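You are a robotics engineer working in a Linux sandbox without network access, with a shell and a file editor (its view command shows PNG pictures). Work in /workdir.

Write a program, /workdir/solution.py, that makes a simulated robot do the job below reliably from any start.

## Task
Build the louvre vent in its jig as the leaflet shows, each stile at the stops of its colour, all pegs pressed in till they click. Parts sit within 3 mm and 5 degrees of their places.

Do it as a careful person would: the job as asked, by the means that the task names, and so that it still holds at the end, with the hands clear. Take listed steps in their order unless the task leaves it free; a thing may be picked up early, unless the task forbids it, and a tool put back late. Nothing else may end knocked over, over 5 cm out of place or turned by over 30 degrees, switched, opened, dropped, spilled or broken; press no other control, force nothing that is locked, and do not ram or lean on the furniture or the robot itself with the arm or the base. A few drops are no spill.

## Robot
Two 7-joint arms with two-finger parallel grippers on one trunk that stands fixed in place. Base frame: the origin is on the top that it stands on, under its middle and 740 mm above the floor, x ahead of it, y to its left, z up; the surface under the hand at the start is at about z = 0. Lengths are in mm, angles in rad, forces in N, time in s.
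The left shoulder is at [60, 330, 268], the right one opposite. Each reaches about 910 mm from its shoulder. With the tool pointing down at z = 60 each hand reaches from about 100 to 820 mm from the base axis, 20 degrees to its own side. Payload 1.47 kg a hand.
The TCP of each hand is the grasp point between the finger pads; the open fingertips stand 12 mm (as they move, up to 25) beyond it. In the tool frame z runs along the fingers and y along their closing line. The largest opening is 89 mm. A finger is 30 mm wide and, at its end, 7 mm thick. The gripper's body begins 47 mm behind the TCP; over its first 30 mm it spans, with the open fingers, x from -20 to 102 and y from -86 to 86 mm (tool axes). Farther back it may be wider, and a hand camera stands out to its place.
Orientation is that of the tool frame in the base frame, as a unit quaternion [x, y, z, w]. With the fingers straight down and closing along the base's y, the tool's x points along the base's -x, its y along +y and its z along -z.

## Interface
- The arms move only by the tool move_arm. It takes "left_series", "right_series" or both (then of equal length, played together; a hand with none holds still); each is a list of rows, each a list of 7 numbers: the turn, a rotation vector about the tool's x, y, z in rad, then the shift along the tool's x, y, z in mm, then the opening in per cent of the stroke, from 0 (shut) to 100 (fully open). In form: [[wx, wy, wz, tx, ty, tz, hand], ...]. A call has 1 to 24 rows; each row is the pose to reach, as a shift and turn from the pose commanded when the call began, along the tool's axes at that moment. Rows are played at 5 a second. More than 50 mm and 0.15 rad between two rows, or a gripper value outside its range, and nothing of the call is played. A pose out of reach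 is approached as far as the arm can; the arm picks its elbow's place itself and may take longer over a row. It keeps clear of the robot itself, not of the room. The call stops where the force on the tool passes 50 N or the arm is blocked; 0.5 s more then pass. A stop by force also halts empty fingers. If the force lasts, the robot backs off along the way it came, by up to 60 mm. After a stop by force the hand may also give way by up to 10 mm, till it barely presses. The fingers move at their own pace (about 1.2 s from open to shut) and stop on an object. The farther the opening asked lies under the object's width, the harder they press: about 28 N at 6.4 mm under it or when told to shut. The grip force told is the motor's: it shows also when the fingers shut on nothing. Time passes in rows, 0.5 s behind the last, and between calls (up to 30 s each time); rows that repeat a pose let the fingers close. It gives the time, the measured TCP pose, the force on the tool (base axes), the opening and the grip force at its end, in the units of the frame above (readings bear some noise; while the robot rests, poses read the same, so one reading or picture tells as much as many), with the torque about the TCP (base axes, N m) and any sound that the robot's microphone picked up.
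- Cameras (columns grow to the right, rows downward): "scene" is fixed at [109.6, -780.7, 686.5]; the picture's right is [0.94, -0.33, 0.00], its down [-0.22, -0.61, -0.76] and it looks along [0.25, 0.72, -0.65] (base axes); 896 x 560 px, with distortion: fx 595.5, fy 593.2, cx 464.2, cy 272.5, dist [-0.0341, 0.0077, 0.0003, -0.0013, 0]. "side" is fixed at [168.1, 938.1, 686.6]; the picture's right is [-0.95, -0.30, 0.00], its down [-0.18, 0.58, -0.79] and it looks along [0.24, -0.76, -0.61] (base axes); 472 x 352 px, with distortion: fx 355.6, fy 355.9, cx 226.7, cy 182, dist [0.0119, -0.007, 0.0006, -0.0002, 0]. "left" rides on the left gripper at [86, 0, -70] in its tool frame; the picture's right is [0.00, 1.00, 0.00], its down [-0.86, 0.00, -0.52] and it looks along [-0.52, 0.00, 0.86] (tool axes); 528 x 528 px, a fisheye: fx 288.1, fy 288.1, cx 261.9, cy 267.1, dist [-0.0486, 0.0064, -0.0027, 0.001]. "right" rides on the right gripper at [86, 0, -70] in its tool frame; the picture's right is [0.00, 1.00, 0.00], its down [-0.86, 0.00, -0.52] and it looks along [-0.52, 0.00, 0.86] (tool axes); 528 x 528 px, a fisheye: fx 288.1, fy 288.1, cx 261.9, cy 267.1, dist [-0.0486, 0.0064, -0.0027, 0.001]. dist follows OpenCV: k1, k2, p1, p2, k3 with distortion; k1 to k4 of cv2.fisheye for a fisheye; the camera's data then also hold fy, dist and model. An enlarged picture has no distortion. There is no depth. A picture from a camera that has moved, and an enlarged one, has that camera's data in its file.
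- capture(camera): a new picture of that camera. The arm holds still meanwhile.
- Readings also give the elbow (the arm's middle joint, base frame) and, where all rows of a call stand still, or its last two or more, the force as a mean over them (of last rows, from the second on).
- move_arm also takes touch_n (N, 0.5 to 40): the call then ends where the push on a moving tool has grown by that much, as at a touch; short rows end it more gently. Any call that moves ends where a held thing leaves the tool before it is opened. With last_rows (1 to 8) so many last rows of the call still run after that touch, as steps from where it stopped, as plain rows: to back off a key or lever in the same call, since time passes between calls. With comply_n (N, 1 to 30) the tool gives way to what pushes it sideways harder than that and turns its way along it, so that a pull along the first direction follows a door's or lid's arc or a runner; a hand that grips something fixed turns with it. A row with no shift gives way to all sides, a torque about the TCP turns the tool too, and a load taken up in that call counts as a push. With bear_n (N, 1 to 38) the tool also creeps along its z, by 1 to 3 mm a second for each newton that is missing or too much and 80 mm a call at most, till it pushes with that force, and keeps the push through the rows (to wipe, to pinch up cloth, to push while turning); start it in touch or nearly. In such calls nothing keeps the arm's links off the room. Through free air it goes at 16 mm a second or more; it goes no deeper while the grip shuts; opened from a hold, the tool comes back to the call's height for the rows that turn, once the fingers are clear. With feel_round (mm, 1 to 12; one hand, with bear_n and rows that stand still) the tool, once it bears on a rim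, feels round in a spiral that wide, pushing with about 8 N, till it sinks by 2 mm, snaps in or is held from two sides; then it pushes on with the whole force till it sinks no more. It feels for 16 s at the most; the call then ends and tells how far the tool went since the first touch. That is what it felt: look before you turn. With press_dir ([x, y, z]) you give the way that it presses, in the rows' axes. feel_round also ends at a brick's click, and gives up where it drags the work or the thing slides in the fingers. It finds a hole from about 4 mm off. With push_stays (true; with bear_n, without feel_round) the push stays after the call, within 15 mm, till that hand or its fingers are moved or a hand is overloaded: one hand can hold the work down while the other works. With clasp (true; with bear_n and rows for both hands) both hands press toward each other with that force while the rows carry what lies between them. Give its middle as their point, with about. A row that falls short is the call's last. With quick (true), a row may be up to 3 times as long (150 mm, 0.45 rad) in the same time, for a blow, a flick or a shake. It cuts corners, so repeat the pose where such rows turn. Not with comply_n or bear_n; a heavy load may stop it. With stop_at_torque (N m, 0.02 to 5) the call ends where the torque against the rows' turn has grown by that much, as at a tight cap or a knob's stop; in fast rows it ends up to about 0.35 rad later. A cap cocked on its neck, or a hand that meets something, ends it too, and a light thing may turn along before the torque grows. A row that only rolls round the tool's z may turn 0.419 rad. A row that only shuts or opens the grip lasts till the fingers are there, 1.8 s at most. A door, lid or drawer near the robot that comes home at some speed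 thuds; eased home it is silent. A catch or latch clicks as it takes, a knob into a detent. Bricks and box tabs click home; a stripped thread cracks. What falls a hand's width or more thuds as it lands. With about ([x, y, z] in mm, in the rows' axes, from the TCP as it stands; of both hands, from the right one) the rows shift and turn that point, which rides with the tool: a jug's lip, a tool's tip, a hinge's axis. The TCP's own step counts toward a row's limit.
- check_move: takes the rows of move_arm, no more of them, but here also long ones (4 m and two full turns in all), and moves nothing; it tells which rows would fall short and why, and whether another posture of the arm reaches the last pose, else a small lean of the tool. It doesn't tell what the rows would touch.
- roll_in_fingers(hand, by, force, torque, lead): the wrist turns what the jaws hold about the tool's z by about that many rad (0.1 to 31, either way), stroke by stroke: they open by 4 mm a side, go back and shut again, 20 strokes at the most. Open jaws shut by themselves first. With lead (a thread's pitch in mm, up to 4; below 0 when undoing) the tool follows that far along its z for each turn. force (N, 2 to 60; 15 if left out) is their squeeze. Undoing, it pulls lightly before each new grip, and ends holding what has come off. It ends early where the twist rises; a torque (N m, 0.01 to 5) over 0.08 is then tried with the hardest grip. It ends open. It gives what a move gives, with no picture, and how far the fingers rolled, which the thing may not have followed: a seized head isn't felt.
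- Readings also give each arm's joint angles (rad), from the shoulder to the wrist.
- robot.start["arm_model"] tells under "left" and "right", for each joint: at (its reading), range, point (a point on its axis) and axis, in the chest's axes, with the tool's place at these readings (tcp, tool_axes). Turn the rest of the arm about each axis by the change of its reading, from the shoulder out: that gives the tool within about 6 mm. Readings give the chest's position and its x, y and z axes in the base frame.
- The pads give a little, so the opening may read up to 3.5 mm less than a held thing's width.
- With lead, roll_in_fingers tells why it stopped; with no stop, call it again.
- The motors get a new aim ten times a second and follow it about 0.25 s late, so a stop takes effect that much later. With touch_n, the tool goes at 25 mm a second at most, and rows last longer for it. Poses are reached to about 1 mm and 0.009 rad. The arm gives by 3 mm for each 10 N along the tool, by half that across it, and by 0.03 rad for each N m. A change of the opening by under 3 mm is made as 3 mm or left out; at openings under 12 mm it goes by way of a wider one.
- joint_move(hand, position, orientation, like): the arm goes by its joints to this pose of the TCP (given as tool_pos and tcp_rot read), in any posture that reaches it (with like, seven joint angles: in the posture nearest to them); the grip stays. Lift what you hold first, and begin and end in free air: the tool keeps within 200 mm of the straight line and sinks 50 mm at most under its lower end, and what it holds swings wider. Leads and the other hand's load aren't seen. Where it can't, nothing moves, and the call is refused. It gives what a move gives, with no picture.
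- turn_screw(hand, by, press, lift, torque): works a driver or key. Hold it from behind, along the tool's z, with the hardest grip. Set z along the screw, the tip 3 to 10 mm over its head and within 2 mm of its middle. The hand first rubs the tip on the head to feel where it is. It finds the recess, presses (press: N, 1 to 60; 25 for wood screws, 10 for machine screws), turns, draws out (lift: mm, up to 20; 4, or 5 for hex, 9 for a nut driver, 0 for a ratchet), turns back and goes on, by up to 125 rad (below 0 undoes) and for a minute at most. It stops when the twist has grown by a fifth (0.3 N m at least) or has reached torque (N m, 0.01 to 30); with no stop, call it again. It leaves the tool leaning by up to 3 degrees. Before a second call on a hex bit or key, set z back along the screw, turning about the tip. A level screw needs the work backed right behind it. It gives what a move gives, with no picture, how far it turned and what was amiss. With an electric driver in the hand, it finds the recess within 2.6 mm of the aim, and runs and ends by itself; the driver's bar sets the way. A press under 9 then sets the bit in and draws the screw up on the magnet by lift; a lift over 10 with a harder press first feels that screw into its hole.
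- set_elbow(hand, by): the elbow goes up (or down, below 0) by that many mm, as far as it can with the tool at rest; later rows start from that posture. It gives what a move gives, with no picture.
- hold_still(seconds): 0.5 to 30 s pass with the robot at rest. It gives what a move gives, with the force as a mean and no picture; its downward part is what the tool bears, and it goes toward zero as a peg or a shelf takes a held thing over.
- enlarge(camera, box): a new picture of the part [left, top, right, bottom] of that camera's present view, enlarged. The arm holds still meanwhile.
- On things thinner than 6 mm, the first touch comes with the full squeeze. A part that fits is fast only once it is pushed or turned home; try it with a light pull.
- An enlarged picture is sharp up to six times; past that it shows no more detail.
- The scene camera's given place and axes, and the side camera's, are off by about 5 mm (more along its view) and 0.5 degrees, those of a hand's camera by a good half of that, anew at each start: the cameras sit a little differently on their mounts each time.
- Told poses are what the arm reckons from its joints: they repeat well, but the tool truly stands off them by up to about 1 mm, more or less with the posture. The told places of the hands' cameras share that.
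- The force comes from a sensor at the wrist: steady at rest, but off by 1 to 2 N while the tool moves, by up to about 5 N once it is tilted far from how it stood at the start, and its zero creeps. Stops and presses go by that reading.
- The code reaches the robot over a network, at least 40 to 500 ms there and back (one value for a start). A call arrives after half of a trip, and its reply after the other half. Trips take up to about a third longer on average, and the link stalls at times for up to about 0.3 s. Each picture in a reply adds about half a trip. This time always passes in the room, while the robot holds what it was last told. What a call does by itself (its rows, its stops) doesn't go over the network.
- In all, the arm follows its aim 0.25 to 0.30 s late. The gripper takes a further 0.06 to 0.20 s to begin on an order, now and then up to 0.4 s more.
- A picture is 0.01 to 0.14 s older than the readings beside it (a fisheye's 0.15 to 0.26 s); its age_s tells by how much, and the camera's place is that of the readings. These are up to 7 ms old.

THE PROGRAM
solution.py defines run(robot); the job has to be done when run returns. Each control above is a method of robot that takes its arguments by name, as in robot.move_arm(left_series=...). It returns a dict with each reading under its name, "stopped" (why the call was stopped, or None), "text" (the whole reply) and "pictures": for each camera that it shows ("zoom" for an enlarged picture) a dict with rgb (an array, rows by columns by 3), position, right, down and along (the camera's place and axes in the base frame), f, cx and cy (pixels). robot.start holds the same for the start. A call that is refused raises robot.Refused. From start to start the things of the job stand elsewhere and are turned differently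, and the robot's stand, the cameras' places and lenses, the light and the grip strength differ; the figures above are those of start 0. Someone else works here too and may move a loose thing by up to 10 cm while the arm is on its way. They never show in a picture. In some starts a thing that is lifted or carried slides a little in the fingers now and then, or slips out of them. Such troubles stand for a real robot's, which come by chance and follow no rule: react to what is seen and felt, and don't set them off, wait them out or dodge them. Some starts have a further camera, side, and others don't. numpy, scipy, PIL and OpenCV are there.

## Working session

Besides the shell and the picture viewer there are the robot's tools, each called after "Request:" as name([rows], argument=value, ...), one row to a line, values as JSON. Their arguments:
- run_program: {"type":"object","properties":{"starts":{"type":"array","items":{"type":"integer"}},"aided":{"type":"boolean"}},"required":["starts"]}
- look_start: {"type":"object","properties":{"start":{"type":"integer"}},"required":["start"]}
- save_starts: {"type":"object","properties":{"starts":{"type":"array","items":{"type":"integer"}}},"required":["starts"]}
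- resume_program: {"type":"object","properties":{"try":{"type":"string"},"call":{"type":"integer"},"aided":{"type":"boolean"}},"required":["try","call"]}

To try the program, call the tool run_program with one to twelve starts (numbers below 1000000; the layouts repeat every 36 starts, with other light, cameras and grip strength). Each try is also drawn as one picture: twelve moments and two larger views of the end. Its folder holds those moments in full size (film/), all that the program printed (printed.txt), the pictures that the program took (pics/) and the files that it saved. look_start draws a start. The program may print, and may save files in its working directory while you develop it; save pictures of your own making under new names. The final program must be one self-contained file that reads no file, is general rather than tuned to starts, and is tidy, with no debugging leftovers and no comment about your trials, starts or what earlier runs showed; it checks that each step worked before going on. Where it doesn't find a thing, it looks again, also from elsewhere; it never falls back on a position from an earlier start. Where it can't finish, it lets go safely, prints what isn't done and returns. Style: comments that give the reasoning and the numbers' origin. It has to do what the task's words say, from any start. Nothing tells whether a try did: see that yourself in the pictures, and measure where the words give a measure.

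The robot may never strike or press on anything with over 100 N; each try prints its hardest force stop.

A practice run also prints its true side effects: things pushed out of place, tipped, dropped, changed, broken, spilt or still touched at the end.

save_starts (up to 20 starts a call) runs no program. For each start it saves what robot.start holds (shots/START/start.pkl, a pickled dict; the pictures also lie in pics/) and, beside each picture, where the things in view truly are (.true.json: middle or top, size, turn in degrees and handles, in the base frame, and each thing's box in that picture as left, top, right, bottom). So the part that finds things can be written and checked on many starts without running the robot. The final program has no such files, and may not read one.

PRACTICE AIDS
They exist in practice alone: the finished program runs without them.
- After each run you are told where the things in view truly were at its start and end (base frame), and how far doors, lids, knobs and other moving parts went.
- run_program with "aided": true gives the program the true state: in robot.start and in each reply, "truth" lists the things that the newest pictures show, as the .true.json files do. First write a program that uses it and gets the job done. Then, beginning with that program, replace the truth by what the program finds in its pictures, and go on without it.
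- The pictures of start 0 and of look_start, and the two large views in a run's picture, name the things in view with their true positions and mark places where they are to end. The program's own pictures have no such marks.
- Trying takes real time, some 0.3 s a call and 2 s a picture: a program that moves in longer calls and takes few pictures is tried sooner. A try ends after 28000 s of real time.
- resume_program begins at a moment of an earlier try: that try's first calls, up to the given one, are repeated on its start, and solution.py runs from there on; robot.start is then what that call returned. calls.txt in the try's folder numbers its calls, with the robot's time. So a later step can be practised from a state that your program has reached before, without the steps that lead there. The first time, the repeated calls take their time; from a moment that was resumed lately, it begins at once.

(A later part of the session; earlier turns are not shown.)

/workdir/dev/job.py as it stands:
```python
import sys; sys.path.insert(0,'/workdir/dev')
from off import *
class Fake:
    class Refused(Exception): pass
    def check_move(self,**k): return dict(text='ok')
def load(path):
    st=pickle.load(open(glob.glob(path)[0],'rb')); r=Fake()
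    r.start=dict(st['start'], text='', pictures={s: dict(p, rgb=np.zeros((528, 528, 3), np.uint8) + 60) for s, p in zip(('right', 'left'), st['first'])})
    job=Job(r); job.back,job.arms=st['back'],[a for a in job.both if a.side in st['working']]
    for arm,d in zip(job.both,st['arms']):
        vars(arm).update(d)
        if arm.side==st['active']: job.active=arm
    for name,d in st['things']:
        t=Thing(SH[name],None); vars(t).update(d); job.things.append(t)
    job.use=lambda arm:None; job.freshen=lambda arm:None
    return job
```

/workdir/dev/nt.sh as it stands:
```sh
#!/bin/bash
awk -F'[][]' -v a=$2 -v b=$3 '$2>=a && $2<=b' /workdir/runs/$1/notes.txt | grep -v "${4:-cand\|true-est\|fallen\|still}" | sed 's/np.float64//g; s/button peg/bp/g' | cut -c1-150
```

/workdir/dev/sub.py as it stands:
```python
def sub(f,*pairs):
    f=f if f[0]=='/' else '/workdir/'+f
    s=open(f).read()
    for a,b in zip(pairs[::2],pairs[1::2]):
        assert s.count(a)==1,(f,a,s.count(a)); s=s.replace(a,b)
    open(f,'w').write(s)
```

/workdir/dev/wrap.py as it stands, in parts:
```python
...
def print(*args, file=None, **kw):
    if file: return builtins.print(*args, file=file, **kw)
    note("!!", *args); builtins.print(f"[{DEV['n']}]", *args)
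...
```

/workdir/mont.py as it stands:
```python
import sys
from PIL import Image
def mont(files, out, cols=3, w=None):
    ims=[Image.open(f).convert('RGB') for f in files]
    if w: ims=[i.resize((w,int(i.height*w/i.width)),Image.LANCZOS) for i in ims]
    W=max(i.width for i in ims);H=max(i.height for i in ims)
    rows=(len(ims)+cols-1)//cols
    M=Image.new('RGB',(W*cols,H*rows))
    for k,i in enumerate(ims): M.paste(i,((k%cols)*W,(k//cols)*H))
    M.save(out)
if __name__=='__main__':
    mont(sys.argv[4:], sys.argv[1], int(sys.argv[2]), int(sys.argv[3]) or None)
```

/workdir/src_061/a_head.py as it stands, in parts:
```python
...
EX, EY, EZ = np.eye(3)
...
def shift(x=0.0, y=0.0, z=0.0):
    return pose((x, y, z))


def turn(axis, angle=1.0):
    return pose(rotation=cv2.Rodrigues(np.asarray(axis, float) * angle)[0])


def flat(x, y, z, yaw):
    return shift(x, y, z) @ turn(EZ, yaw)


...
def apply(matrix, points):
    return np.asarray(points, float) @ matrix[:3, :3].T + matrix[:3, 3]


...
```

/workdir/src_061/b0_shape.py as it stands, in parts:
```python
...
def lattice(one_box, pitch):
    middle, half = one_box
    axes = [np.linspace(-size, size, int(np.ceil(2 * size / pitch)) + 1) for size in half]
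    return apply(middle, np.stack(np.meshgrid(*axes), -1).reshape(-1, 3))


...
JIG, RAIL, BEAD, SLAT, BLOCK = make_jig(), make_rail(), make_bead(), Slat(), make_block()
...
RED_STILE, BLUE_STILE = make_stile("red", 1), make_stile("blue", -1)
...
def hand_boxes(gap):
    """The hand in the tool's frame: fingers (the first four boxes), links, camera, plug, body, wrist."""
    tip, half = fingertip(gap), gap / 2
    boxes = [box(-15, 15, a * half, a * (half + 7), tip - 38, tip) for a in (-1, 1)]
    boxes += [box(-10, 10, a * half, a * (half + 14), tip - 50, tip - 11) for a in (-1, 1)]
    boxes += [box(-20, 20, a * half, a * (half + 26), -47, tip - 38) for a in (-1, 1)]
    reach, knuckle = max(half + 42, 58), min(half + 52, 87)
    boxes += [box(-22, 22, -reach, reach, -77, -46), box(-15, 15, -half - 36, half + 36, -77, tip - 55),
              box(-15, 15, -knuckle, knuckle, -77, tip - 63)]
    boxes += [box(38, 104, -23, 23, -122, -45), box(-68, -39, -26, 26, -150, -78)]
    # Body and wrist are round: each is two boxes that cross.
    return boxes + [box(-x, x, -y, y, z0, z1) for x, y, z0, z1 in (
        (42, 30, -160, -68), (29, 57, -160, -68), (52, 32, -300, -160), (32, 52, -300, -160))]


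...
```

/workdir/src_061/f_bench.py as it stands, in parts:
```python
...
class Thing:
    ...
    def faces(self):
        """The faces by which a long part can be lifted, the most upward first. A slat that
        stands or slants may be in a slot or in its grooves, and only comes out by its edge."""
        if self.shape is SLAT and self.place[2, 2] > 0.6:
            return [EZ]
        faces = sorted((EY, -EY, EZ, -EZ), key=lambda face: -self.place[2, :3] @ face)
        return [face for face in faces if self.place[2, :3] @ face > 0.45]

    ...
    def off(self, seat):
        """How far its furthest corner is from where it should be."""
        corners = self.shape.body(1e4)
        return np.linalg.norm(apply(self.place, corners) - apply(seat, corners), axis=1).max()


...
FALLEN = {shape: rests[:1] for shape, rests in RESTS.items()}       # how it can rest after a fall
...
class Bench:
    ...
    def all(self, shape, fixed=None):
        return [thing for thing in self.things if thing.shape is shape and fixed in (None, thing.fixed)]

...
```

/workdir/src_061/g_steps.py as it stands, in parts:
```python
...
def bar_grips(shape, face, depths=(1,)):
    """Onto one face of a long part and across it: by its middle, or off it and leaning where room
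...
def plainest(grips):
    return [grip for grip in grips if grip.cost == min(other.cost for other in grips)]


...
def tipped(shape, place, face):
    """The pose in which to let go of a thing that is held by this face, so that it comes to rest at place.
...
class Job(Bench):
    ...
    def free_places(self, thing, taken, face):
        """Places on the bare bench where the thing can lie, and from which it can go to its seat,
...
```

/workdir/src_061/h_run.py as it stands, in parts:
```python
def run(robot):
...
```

```bash
cd /workdir && python3 - <<'EOF'
import pickle,subprocess
P=pickle.load(open('/tmp/p170.pkl','rb'))
ks=[k for k in P if 606<=k<=772]
print(ks)
subprocess.run(['python3','mont.py','/tmp/m.png','7','270']+[P[k] for k in ks[:35]])
EOF
sed -n 700,760p runs/061_start170/calls.txt | awk '{printf "%s:%s:%s ", $1,$2,substr($4,1,4)}'
```

```text
[606, 619, 626, 628, 641, 643, 652, 661, 668, 670, 677, 687, 693, 695, 701, 710, 716, 718, 723, 756, 760, 761, 762, 763, 764, 765, 766, 767, 768]
700:1097.6:move 701:1098.1:enla 702:1099.6:move 703:1103.1:move 704:1104.2:move 705:1105.8:move 706:1107.4:move 707:1107.8:chec 708:1108.3:chec 709:1110.0:move 710:1110.4:enla 711:1111.5:chec 712:1112.2:chec 713:1112.6:chec 714:1114.4:move 715:1115.9:move 716:1116.4:enla 717:1121.1:move 718:1121.6:enla 719:1123.3:move 720:1124.9:move 721:1126.4:chec 722:1131.8:move 723:1132.2:enla 724:1133.8:move 725:1137.1:move 726:1138.3:move 727:1139.6:move 728:1141.2:move 729:1141.7:chec 730:1142.1:chec 731:1143.1:chec 732:1145.3:move 733:1147.3:move 734:1149.3:move 735:1152.3:move 736:1155.3:move 737:1156.6:move 738:1157.0:chec 739:1157.4:chec 740:1158.2:chec 741:1160.9:move 742:1162.6:move 743:1164.6:move 744:1167.7:move 745:1169.6:move 746:1170.2:chec 747:1170.6:chec 748:1171.8:chec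 749:1174.2:move 750:1176.2:move 751:1178.3:move 752:1179.4:move 753:1179.9:chec 754:1180.3:chec 755:1182.3:move 756:1182.7:enla 757:1183.6:chec 758:1184.0:chec 759:1188.8:move 760:1189.2:capt 
```

View /tmp/m.png

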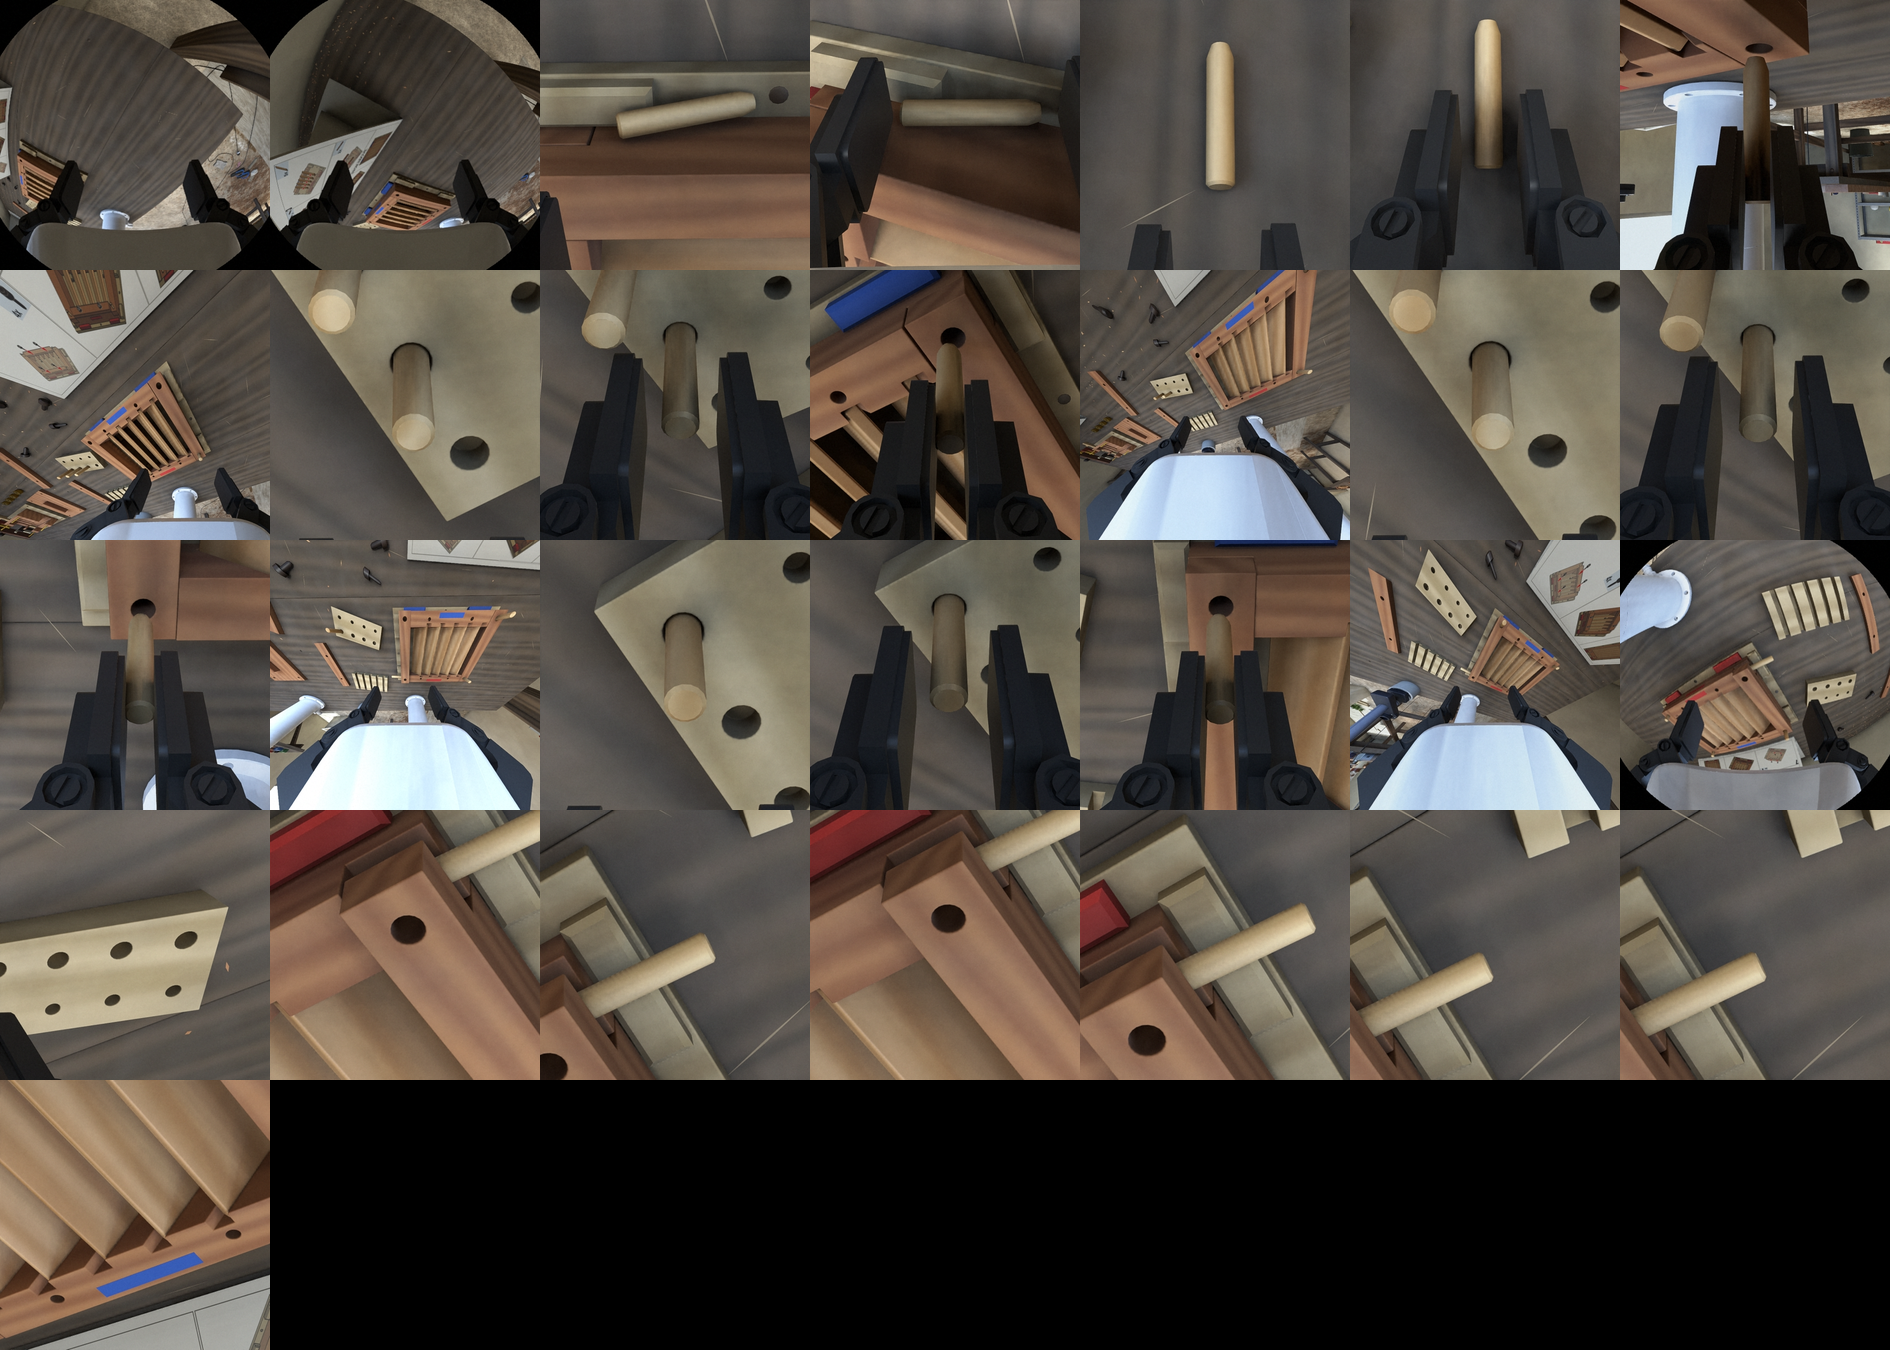

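```bash
cd /workdir && python3 - <<'EOF'
import pickle,subprocess
P=pickle.load(open('/tmp/p170.pkl','rb'))
ks=[k for k in P if any(a<k<b for a,b in((929,944),(1113,1128),(1295,1310),(1478,1493),(1660,1675),(1843,1858),(1897,1934),(2097,2200)))]
print(ks)
subprocess.run(['python3','mont.py','/tmp/m.png','7','270']+[P[k] for k in ks[:28]])
EOF
```

```text
[936, 940, 1120, 1124, 1302, 1306, 1485, 1489, 1667, 1671, 1850, 1854, 1898, 1904, 1910, 1917, 1918, 1924, 1929, 2105, 2107]
```

View /tmp/m.png

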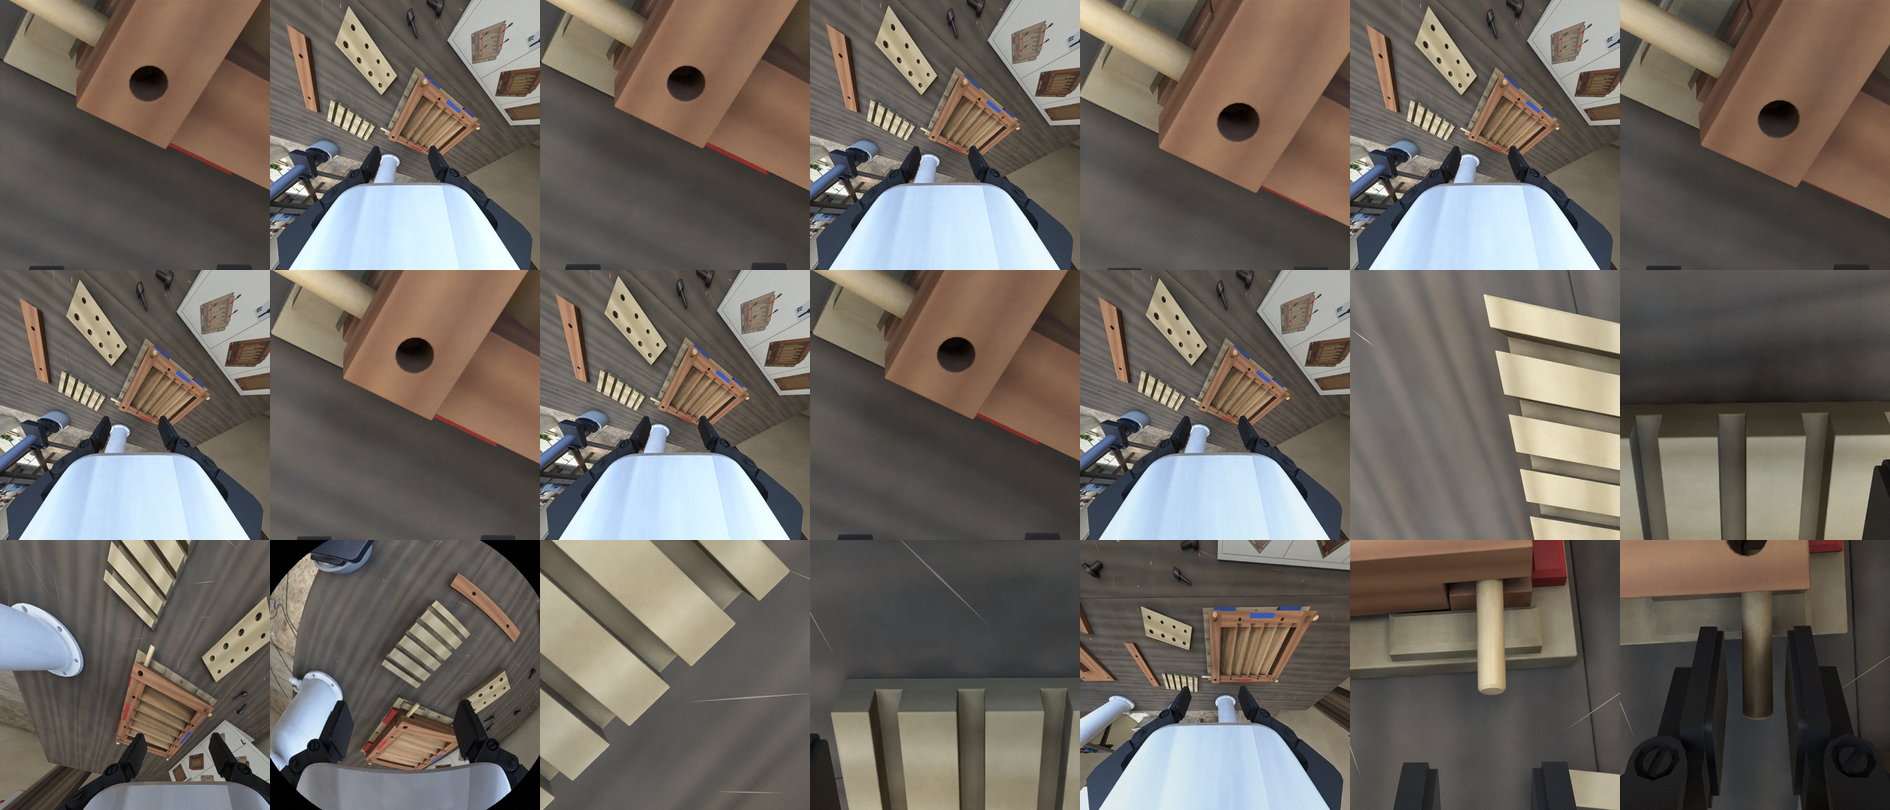

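```bash
cd /workdir; cat > /tmp/e4.py <<'EOF'
import sys; sys.path.insert(0,'/workdir/dev')
from sub import sub
sub('src/b0_shape.py','min(half + 52, 87)','min(half + 47, 87)','-77, tip - 63)]','-77, tip - 67)]')
EOF
python3 /tmp/e4.py; cat > /tmp/t3.py <<'EOF'
import sys,time; sys.path.insert(0,'/workdir/dev')
from job import *
import off
job=load(sys.argv[1]); 
new=off.hand_boxes
def old(gap): b=new(gap); return b[:7]+b[9:]
seats={RED_STILE:flat(-91,0,12,-np.pi/2),RAIL:shift(0,117,12),BEAD:flat(-91,0,52,-np.pi/2),SLAT:shift(0,0,33)@turn(EX,np.pi/4)}
for shape in (RED_STILE,RAIL,SLAT,BEAD):
  t=job.all(shape)[0]; keep=t.place; job.seat=seats[shape]
  for k,rest in enumerate(FALLEN[shape]):
    t.place=flat(-10,-25,12,np.radians(-71))@rest.pose; face=t.faces[0]; out=[]
    for name,fn in (('new',new),('old',old)):
        off.hand_boxes=fn
        places=job.free_places(t,t.place,face)
        low=None
        if places:
            g=plainest(bar_grips(shape,face))[0]; tool=tipped(shape,places[0],face)@g.tool
            low=round(min(apply(tool,lattice(b,1e4))[:,2].min() for b in fn(g.width+7)[4:]),1)
        out.append((name,len(places),low))
    print(shape.name,k,face,out,flush=True)
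  t.place=keep
EOF
timeout 550 python3 /tmp/t3.py "$(ls runs/053_start96/state04_*)" 2>&1 | sed 's/np.float64//g'; grep -n "def looks_like" -B2 -A16 src/d_find.py; grep -n "^COLOURS\|^def colour\|\"pale\"" -A1 src/d_find.py src/c_vision.py | head -30
```

```text
red stile 0 [0. 0. 1.] [('new', 24, (56.6)), ('old', 24, (56.6))]
red stile 1 [0. 1. 0.] [('new', 7, (1.8)), ('old', 8, (5.5))]
red stile 2 [-0. -1. -0.] [('new', 7, (1.8)), ('old', 8, (5.5))]
red stile 3 [-0. -0. -1.] [('new', 22, (25.6)), ('old', 22, (25.6))]
rail 0 [0. 0. 1.] [('new', 24, (65.5)), ('old', 24, (65.5))]
rail 1 [0. 1. 0.] [('new', 0, None), ('old', 16, (2.4))]
rail 2 [-0. -0. -1.] [('new', 22, (27.7)), ('old', 22, (27.7))]
slat 0 [0. 1. 0.] [('new', 24, (40.6)), ('old', 24, (40.6))]
slat 1 [0. 0. 1.] [('new', 23, (23.8)), ('old', 23, (23.8))]
cover bead 0 [0. 0. 1.] [('new', 24, (40.4)), ('old', 24, (40.4))]
132-                best[max(a - 2, 0):max(a + 3, 0), max(b - 2, 0):max(b + 3, 0)] = 0
133-
134:    def looks_like(self, shape, place, over=min):
135-        """How well the patches that are in sight have their colours: the worst of them, 0 to 1."""
136-        patches, marks = self.patches(shape, place), []
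137-        for colour, spots in patches:
138-            i, j = np.clip(self.cells(self.cast(spots, self.eye)), 0, len(self.seen) - 1).T
139-            if self.seen[i, j].mean() > 0.5:
140-                marks.append(self.colours[colour][i, j][self.seen[i, j]].mean())
141-        return over(marks) if len(marks) > 0.45 * len(patches) else 0.0
142-
src/d_find.py:56:            "pale": ramp(warm, 0.3, 0.22) * ramp(yellow, 0.04, 0.13) * ramp(light - floor, 0.4, 0.7),
src/d_find.py-57-            "white": ramp(yellow, 0.06, 0.0) * ramp(yellow, -0.4, -0.3) * ramp(light - floor, 0.3, 0.6),
```

```bash
cd /workdir && ls && wc -l src/*.py && diff -r src src_061; cat /tmp/t3.py
```

```text
build.py
dev
final_045.py
final_061.py
mont.py
pics
runs
shots
solution.py
src
src_016
src_018
src_027
src_030
src_033
src_037
src_040
src_043
src_045
src_051
src_052
src_055
src_061
start0
stats.py
    98 src/a_head.py
   351 src/b0_shape.py
   181 src/c_vision.py
   142 src/d_find.py
   245 src/e_arm.py
   664 src/f_bench.py
   970 src/g_steps.py
    12 src/h_run.py
  2663 total
diff -r src/b0_shape.py src_061/b0_shape.py
341c341
<     reach, knuckle = max(half + 42, 58), min(half + 47, 87)
---
>     reach, knuckle = max(half + 42, 58), min(half + 52, 87)
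343c343
<               box(-15, 15, -knuckle, knuckle, -77, tip - 67)]
---
>               box(-15, 15, -knuckle, knuckle, -77, tip - 63)]
import sys,time; sys.path.insert(0,'/workdir/dev')
from job import *
import off
job=load(sys.argv[1]); 
new=off.hand_boxes
def old(gap): b=new(gap); return b[:7]+b[9:]
seats={RED_STILE:flat(-91,0,12,-np.pi/2),RAIL:shift(0,117,12),BEAD:flat(-91,0,52,-np.pi/2),SLAT:shift(0,0,33)@turn(EX,np.pi/4)}
for shape in (RED_STILE,RAIL,SLAT,BEAD):
  t=job.all(shape)[0]; keep=t.place; job.seat=seats[shape]
  for k,rest in enumerate(FALLEN[shape]):
    t.place=flat(-10,-25,12,np.radians(-71))@rest.pose; face=t.faces[0]; out=[]
    for name,fn in (('new',new),('old',old)):
        off.hand_boxes=fn
        places=job.free_places(t,t.place,face)
        low=None
        if places:
            g=plainest(bar_grips(shape,face))[0]; tool=tipped(shape,places[0],face)@g.tool
            low=round(min(apply(tool,lattice(b,1e4))[:,2].min() for b in fn(g.width+7)[4:]),1)
        out.append((name,len(places),low))
    print(shape.name,k,face,out,flush=True)
  t.place=keep
```

```bash
cd /workdir && cat src/b0_shape.py
```

```text
# ---------------------------------------------------------------------------------------------
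# The shapes of the kit and of the hand. Sizes were measured in enlarged pictures of them.
# ---------------------------------------------------------------------------------------------

def box(x0, x1, y0, y1, z0, z1):
    """A box as its middle's pose and its half sizes."""
    low, high = np.array([x0, y0, z0], float), np.array([x1, y1, z1], float)
    return pose((low + high) / 2), np.abs(high - low) / 2


def lattice(one_box, pitch):
    middle, half = one_box
    axes = [np.linspace(-size, size, int(np.ceil(2 * size / pitch)) + 1) for size in half]
    return apply(middle, np.stack(np.meshgrid(*axes), -1).reshape(-1, 3))


def distances(points, boxes):
    """How far each point is from the nearest of the boxes; below 0 inside one."""
    nearest = np.full(len(points), np.inf)
    for middle, half in boxes:
        out = np.abs(apply(inv(middle), points)) - half
        nearest = np.minimum(nearest, np.linalg.norm(np.maximum(out, 0), axis=1) + np.minimum(out.max(1), 0))
    return nearest


class Shape:
    """A rigid thing: points along its edges, patches of known colour and the boxes it fills."""

    axis = EX       # its long direction

    def __init__(self, name, symmetric=False):
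        self.name = name
        self.symmetric = symmetric      # the same after half a turn about its z
        self.points, self.tangents = np.zeros((0, 3)), np.zeros((0, 3))
        self.patches, self.boxes, self.holes = [], [], []
        self.plain = np.zeros((0, 2, 3))    # pairs of points on one face, with no edge between them

    def add(self, points, tangents):
        self.points = np.vstack([self.points, points])
        self.tangents = np.vstack([self.tangents, np.broadcast_to(tangents, points.shape)])

    def line(self, start, end, pitch=3.0):
        start, end = np.array(start, float), np.array(end, float)
        count = max(2, round(np.linalg.norm(end - start) / pitch))
        self.add(start + np.outer((np.arange(count) + 0.5) / count, end - start), unit(end - start))

    def rectangle(self, x0, x1, y0, y1, z, pitch=3.0):
        corners = [(x0, y0, z), (x1, y0, z), (x1, y1, z), (x0, y1, z)]
        for start, end in zip(corners, corners[1:] + corners[:1]):
            self.line(start, end, pitch)

    def ring(self, x, y, z, radius, count=20):
        angles = np.arange(count) * 2 * np.pi / count
        out = np.c_[np.cos(angles), np.sin(angles), 0 * angles]
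        self.add((x, y, z) + radius * out, np.cross(EZ, out))

    def hole(self, x, y, z, radius):
        self.holes.append((x, y, z))
        self.ring(x, y, z, radius)
        self.patch("dark", x - 1, x + 1, y - 1, y + 1, z)

    def cuboid(self, x0, x1, y0, y1, z0, z1):
        self.rectangle(x0, x1, y0, y1, z0)
        self.rectangle(x0, x1, y0, y1, z1)
        for x, y in itertools.product((x0, x1), (y0, y1)):
            self.line((x, y, z0), (x, y, z1))
        self.solid(x0, x1, y0, y1, z0, z1)

    def patch(self, colour, x0, x1, y0, y1, z):
        self.patches.append((colour, lattice(box(x0, x1, y0, y1, z, z), 14)))

    def flanks(self, colour, x, y, z0, z1):
        """Patches on both long sides. They show when the thing has fallen over."""
        self.patches += [(colour, lattice(box(-x, x, side, side, z0, z1), 14)) for side in (-y, y)]

    def plain_strip(self, x0, x1, y, z):
        pairs = [[(x, y, z), (x + 3, y, z)] for x in range(x0, x1 - 2, 2)]
        self.plain = np.vstack([self.plain, pairs])

    def solid(self, x0, x1, y0, y1, z0, z1):
        self.boxes.append(box(x0, x1, y0, y1, z0, z1))

    def solids(self, place, grow=0.0):
        return [(place @ middle, half + grow) for middle, half in self.boxes]

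    def body(self, pitch):
        return np.vstack([lattice(one, pitch) for one in self.boxes])

    def lowest(self, place):
        return apply(place, self.body(1e4))[:, 2].min()

    def skin(self):
        """Points all over its surface, to measure distances from."""
        points = self.body(4.0 if self.radius < 170 else 10.0)
        return points[distances(points, self.boxes) > -0.01]

    def radius(self):
        return np.linalg.norm(self.body(1e4), axis=1).max()

    def middle(self):
        corners = self.body(1e4)
        return (corners.min(0) + corners.max(0)) / 2

    def edges(self, eye):
        """The edge points, with their tangents, that an eye sees (all in the shape's frame)."""
        # The boxes are shrunk a little, or each would hide its own edges.
        shown = ~hidden(self.points, eye, self.solids(np.eye(4), -0.25))
        return self.points[shown], self.tangents[shown]


class Peg(Shape):
    """A round thing along z, from (z, radius) pairs. Its outline depends on where the eye is."""

    axis = EZ

    def __init__(self, name, profile, rims, colour):
        super().__init__(name, symmetric=True)
        self.profile = np.array(profile, float)
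        self.length, self.width = self.profile[-1, 0], 2 * self.profile[:, 1].max()
        self.rims, self.colour = rims, colour
        for (z0, r0), (z1, r1) in zip(profile, profile[1:]):
            if z1 > z0:
                radius = 0.85 * max(r0, r1)     # a square post that the round one nearly covers
                self.solid(-radius, radius, -radius, radius, z0, z1)
                heights = np.arange(z0 + 2, z1 - 1, 3.0)
                if len(heights) > 2:
                    self.patches.append((colour, np.outer(heights, EZ)))

    def lowest(self, place, top=np.inf):
        """The level of its lowest point, or of the lowest within top mm from its top."""
        profile = np.maximum(self.profile, (self.length - top, 0))
        return place[2, 3] + (profile @ (place[2, 2], -np.hypot(*place[2, :2]))).min()

    def edges(self, eye):
        outline = Shape(self.name)
        bearing, distance = np.arctan2(eye[1], eye[0]), max(np.hypot(eye[0], eye[1]), 1e-6)
        for (z0, r0), (z1, r1) in zip(self.profile, self.profile[1:]):
            if z1 > z0:
                # Sight lines graze a cone where its radius, carried on to the eye's level, is
                # the eye's distance from the axis times the cosine of the angle round it.
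                cosine = (r0 + (r1 - r0) * (eye[2] - z0) / (z1 - z0)) / distance
                for side in (-1, 1) if abs(cosine) < 1 else ():
                    angle = bearing + side * np.arccos(cosine)
                    out = np.array([np.cos(angle), np.sin(angle), 0])
                    outline.line(r0 * out + z0 * EZ, r1 * out + z1 * EZ, 1.0)
        for z, radius in self.profile[self.rims]:
            outline.ring(0, 0, z, radius, round(5 * radius))
        rays = outline.points[:, None] + unit(eye - outline.points)[:, None] * np.arange(0.5, 50)[:, None]
        radii = np.interp(rays[..., 2], *self.profile.T, left=0, right=0)
        shown = ~(np.hypot(rays[..., 0], rays[..., 1]) < radii - 0.2).any(1)
        return outline.points[shown], outline.tangents[shown]


# The jig's frame is the frame of the whole job: its origin is on the bench under the middle of
# the plate, x points from the red stops to the blue ones, z up.
PLATE = 12.0                    # the plate's thickness
FRAME_TOP = PLATE + 40          # the top of stiles and rails in the jig
STILE_X, RAIL_Y = 91.0, 117.0   # middles of the stiles and the rails; the corner holes are there
BUTTON_Y = 54.0                 # the button pegs' holes, along a stile
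GROOVE_PITCH, GROOVE_MOUTH = 36.0, 19.0     # a groove's mouth lies that far beyond its pitch mark
GROOVE_WIDTH, GROOVE_LENGTH = 8.9, 49.5     # the grooves slant by 45 degrees
BLOCK_TOP, BLOCK_FLOOR = 20.0, 8.0          # the peg block's top and the floor of its holes
LEAFLET_FOOT = 190.0                        # how far the leaflet's foot plate reaches back
BLOCK_HOLES = (-51.0, -17.0, 17.0, 51.0)    # along it; wide ones at y = 18, narrow ones at -18


def make_jig():
    jig = Shape("jig")
    jig.rectangle(-125, 125, -152, 152, PLATE)
    jig.solid(-125, 125, -152, 152, 0, PLATE)
    for a in (-1, 1):
        jig.ring(116 * a, 0, PLATE, 3.75)
        jig.ring(0, 142 * a, PLATE, 3.75)
        for b in (-1, 1):
            jig.patch("blue" if a > 0 else "red", 113 * a, 118 * a, 68 * b, 112 * b, PLATE + 10)
            for x0, x1, y0, y1, height in ((107.5, 123.5, 60, 120, 10), (50, 110, 132.5, 150.2, 10),
                                           (55, 74.5, 65 - 5 * b, 79 - 5 * b, 6)):
                for inset, z in ((0, 0), (0, height - 2.5), (2.5, height)):     # chamfered stops
                    corners = (a * (x0 + inset), a * (x1 - inset), b * (y0 + inset), b * (y1 - inset))
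                    jig.rectangle(*corners, PLATE + z, 4.0)
                    if z:
                        jig.solid(*corners, PLATE, PLATE + z)
    return jig


def make_stile(colour, grooved):
    """x along it, the way the grooves rise; grooved is the sign of y on the grooves' side."""
    stile = Shape(colour + " stile")
    stile.rectangle(-101.5, 101.5, -16, 16, 40)
    stile.rectangle(-132, 132, -16, 16, 0)
    stile.solid(-101.5, 101.5, -16, 16, 0, 40)
    stile.solid(-132, 132, -16, 16, 0, 20)
    stile.rectangle(-30, 30, -2 * grooved, -12 * grooved, 40)
    stile.patch(colour, -25, 25, -6 * grooved, -8 * grooved, 40)
    stile.flanks("brown", 110, 16, 4, 14)
    stile.patch("brown", -100, 100, -8, 8, 0)
    stile.plain_strip(-45, 45, 0, 0)
    stile.plain_strip(-80, 80, -16 * grooved, 20)
    for a in (-1, 1):
        stile.rectangle(101.5 * a, 132 * a, -16, 16, 20)
        stile.hole(BUTTON_Y * a, 0, 40, 3.55)
        stile.hole(RAIL_Y * a, 0, 20, 5.15)
        stile.patch("brown", 66 * a, 96 * a, -10 * grooved, 2 * grooved, 40)
        for b in (-16, 16):
            stile.line((132 * a, b, 0), (132 * a, b, 20))
            stile.line((101.5 * a, b, 20), (101.5 * a, b, 40))
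    down, across = unit(np.array([[-1.0, 0, -1], [1, 0, -1]]))
    for k in range(-2, 3):
        mouth = np.array([k * GROOVE_PITCH + GROOVE_MOUTH, 16 * grooved, 40])
        lips = [mouth + a * GROOVE_WIDTH / 2 ** 0.5 * EX for a in (-1, 1)]
        ends = [mouth + GROOVE_LENGTH * down + a * GROOVE_WIDTH / 2 * across for a in (-1, 1)]
        floor = -8 * grooved * EY
        stile.line(lips[0] + floor, lips[1] + floor, 2)
        for lip, end in zip(lips, ends):
            stile.line(lip, lip + floor, 2)
            stile.line(lip, end, 4)
    return stile


def make_rail():
    rail = Shape("rail", symmetric=True)
    rail.cuboid(-107, 107, -15, 15, 20, 40)
    rail.cuboid(-74.6, 74.6, -15, 15, 0, 20)
    # The two halves are of one piece: no edge runs between them.
    real = (rail.points[:, 2] != 20) | (np.abs(rail.points[:, 0]) > 74.5)
    rail.points, rail.tangents = rail.points[real], rail.tangents[real]
    rail.flanks("brown", 68, 15, 6, 26)
    rail.patch("brown", -68, 68, -8, 8, 0)
    for a in (-1, 1):
        rail.hole(STILE_X * a, 0, 40, 5.15)
        rail.patch("brown", 5 * a, 78 * a, -8, 8, 40)
    return rail


def make_bead():
    bead = Shape("cover bead", symmetric=True)
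    bead.cuboid(-100, 100, -16, 16, 0, 12)
    bead.patch("brown", -40, 40, -9, 9, 12)
    for a in (-1, 1):
        bead.hole(BUTTON_Y * a, 0, 12, 3.8)
        bead.patch("brown", 66 * a, 94 * a, -9, 9, 12)
    return bead


class Slat(Shape):
    """x along it, y through it, z across its width, from its middle. Its edges are rounded."""

    HALF, ROUNDING = np.array([82.0, 4, 22]), 1.0

    def __init__(self):
        super().__init__("slat", symmetric=True)
        self.cuboid(-82, 82, -4, 4, -22, 22)
        for x in (-82, 82):     # seen edge-on, only its ends tell where it is along and across
            self.line((x, -2.5, 22), (x, 2.5, 22), 0.25)
        for x in (-52, 0, 52):
            self.patch("pale", x - 24, x + 24, 0, 0, 22)
        self.flanks("pale", 74, 4, -15, 9)
        for x, (y, z) in itertools.product((-80, 65), ((0, 22), (-4, 12), (4, 12))):
            self.plain_strip(x, x + 15, y, z)

    def edges(self, eye):
        # A rounded edge shows where the sight line grazes it, or at its middle between two
        # faces that are both in sight.
        points, tangents = super().edges(eye)
        out = np.sign(points) * (np.abs(points) > self.HALF - 1e-6)
        facing = out * (eye - points)
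        grazing = np.abs(facing).sum(1, keepdims=True) - np.abs(facing)
        normals = unit(out * np.where((facing < 0).any(1, keepdims=True), grazing, 1))
        return points + self.ROUNDING * (normals - out), tangents


def make_block():
    block = Shape("peg block")
    block.cuboid(-69, 69, -36, 36, 0, BLOCK_TOP)
    block.patch("tan", -60, 60, -30, -8, BLOCK_TOP)
    for x in BLOCK_HOLES:
        block.ring(x, -18, BLOCK_TOP, 4.1)
        block.ring(x, 18, BLOCK_TOP, 5.7)
    return block


def make_leaflet():
    """From the middle of its lower edge, x toward its back: an A3 board that leans by 30 degrees."""
    leaflet, lean = Shape("leaflet"), turn(EY, np.pi / 6)
    leaflet.line((0, -210, 0), (0, 210, 0), 6.0)
    for y in (-210, 210):
        leaflet.line((0, y, 0), apply(lean, (0, y, 297)), 4.0)
        leaflet.patch("bench", -8, 8, y * 1.06, y * 1.12, 0)
        leaflet.patch("white", 8, 14, y * 0.8, y * 0.94, 0)
    leaflet.patch("white", 5, 5, -180, 180, 0)
    leaflet.patch("bench", -8, -8, -180, 180, 0)
    middle, half = box(0, 8, -210, 210, 0, 297)
    leaflet.boxes.append((lean @ middle, half))
    leaflet.solid(0, LEAFLET_FOOT, -210, 210, 0, 4)
    leaflet.solid(100, LEAFLET_FOOT, -140, 140, 0, 160)     # its prop
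    return leaflet


def make_rack():
    """x along the slats, which stand between its bars."""
    rack = Shape("rack")
    rack.solid(-45, 45, -78, 78, 0, 8)
    for y in range(-75, 76, 30):
        rack.solid(-45, 45, max(y - 10.5, -78), min(y + 10.5, 78), 0, 22)
    return rack


JIG, RAIL, BEAD, SLAT, BLOCK = make_jig(), make_rail(), make_bead(), Slat(), make_block()
LEAFLET, RACK = make_leaflet(), make_rack()
POST = Shape("post")                        # an arm's foot, or the camera's pole between them
POST.solid(-62, 62, -45, 45, 0, 340)
POST.solid(-45, 45, -62, 62, 0, 340)
RED_STILE, BLUE_STILE = make_stile("red", 1), make_stile("blue", -1)
CORNER_PEG = Peg("corner peg", [(0, 3.5), (4, 5), (53, 5), (54, 4.2)], [0, 3], "pale")
BUTTON_PEG = Peg("button peg", [(0, 2.25), (4.3, 3.3), (26, 3.3), (26, 8), (35.6, 8), (38.4, 5.1)],
                 [0, 3, 4, 5], "black")

PEG_THROUGH = {CORNER_PEG: 20.0, BUTTON_PEG: 12.0}     # how deep a peg is in when it meets the stile,
PEG_DEPTH = {CORNER_PEG: 36.0, BUTTON_PEG: 26.0}       # and once it has clicked; the last 11 mm are tight

CAMERA_AT = np.array([86.0, 0, -70])        # a hand camera in the tool's frame
FISHEYE_RIM = 1.02                          # beyond this radius, in focal lengths, all is black
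FULL_GAP = 88.8


def fingertip(gap):
    """How far the fingertips stand beyond the TCP: they swing on 55 mm links, from 12 when open."""
    return np.sqrt(55 ** 2 - (35.5 - (FULL_GAP - gap) / 2) ** 2) - 30


def hand_boxes(gap):
    """The hand in the tool's frame: fingers (the first four boxes), links, camera, plug, body, wrist."""
    tip, half = fingertip(gap), gap / 2
    boxes = [box(-15, 15, a * half, a * (half + 7), tip - 38, tip) for a in (-1, 1)]
    boxes += [box(-10, 10, a * half, a * (half + 14), tip - 50, tip - 11) for a in (-1, 1)]
    boxes += [box(-20, 20, a * half, a * (half + 26), -47, tip - 38) for a in (-1, 1)]
    reach, knuckle = max(half + 42, 58), min(half + 47, 87)
    boxes += [box(-22, 22, -reach, reach, -77, -46), box(-15, 15, -half - 36, half + 36, -77, tip - 55),
              box(-15, 15, -knuckle, knuckle, -77, tip - 67)]
    boxes += [box(38, 104, -23, 23, -122, -45), box(-68, -39, -26, 26, -150, -78)]
    # Body and wrist are round: each is two boxes that cross.
    return boxes + [box(-x, x, -y, y, z0, z1) for x, y, z0, z1 in (
        (42, 30, -160, -68), (29, 57, -160, -68), (52, 32, -300, -160), (32, 52, -300, -160))]


def finger_corners(gap):
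    return np.vstack([lattice(one, 1e4) for one in hand_boxes(gap)[:2]])
```

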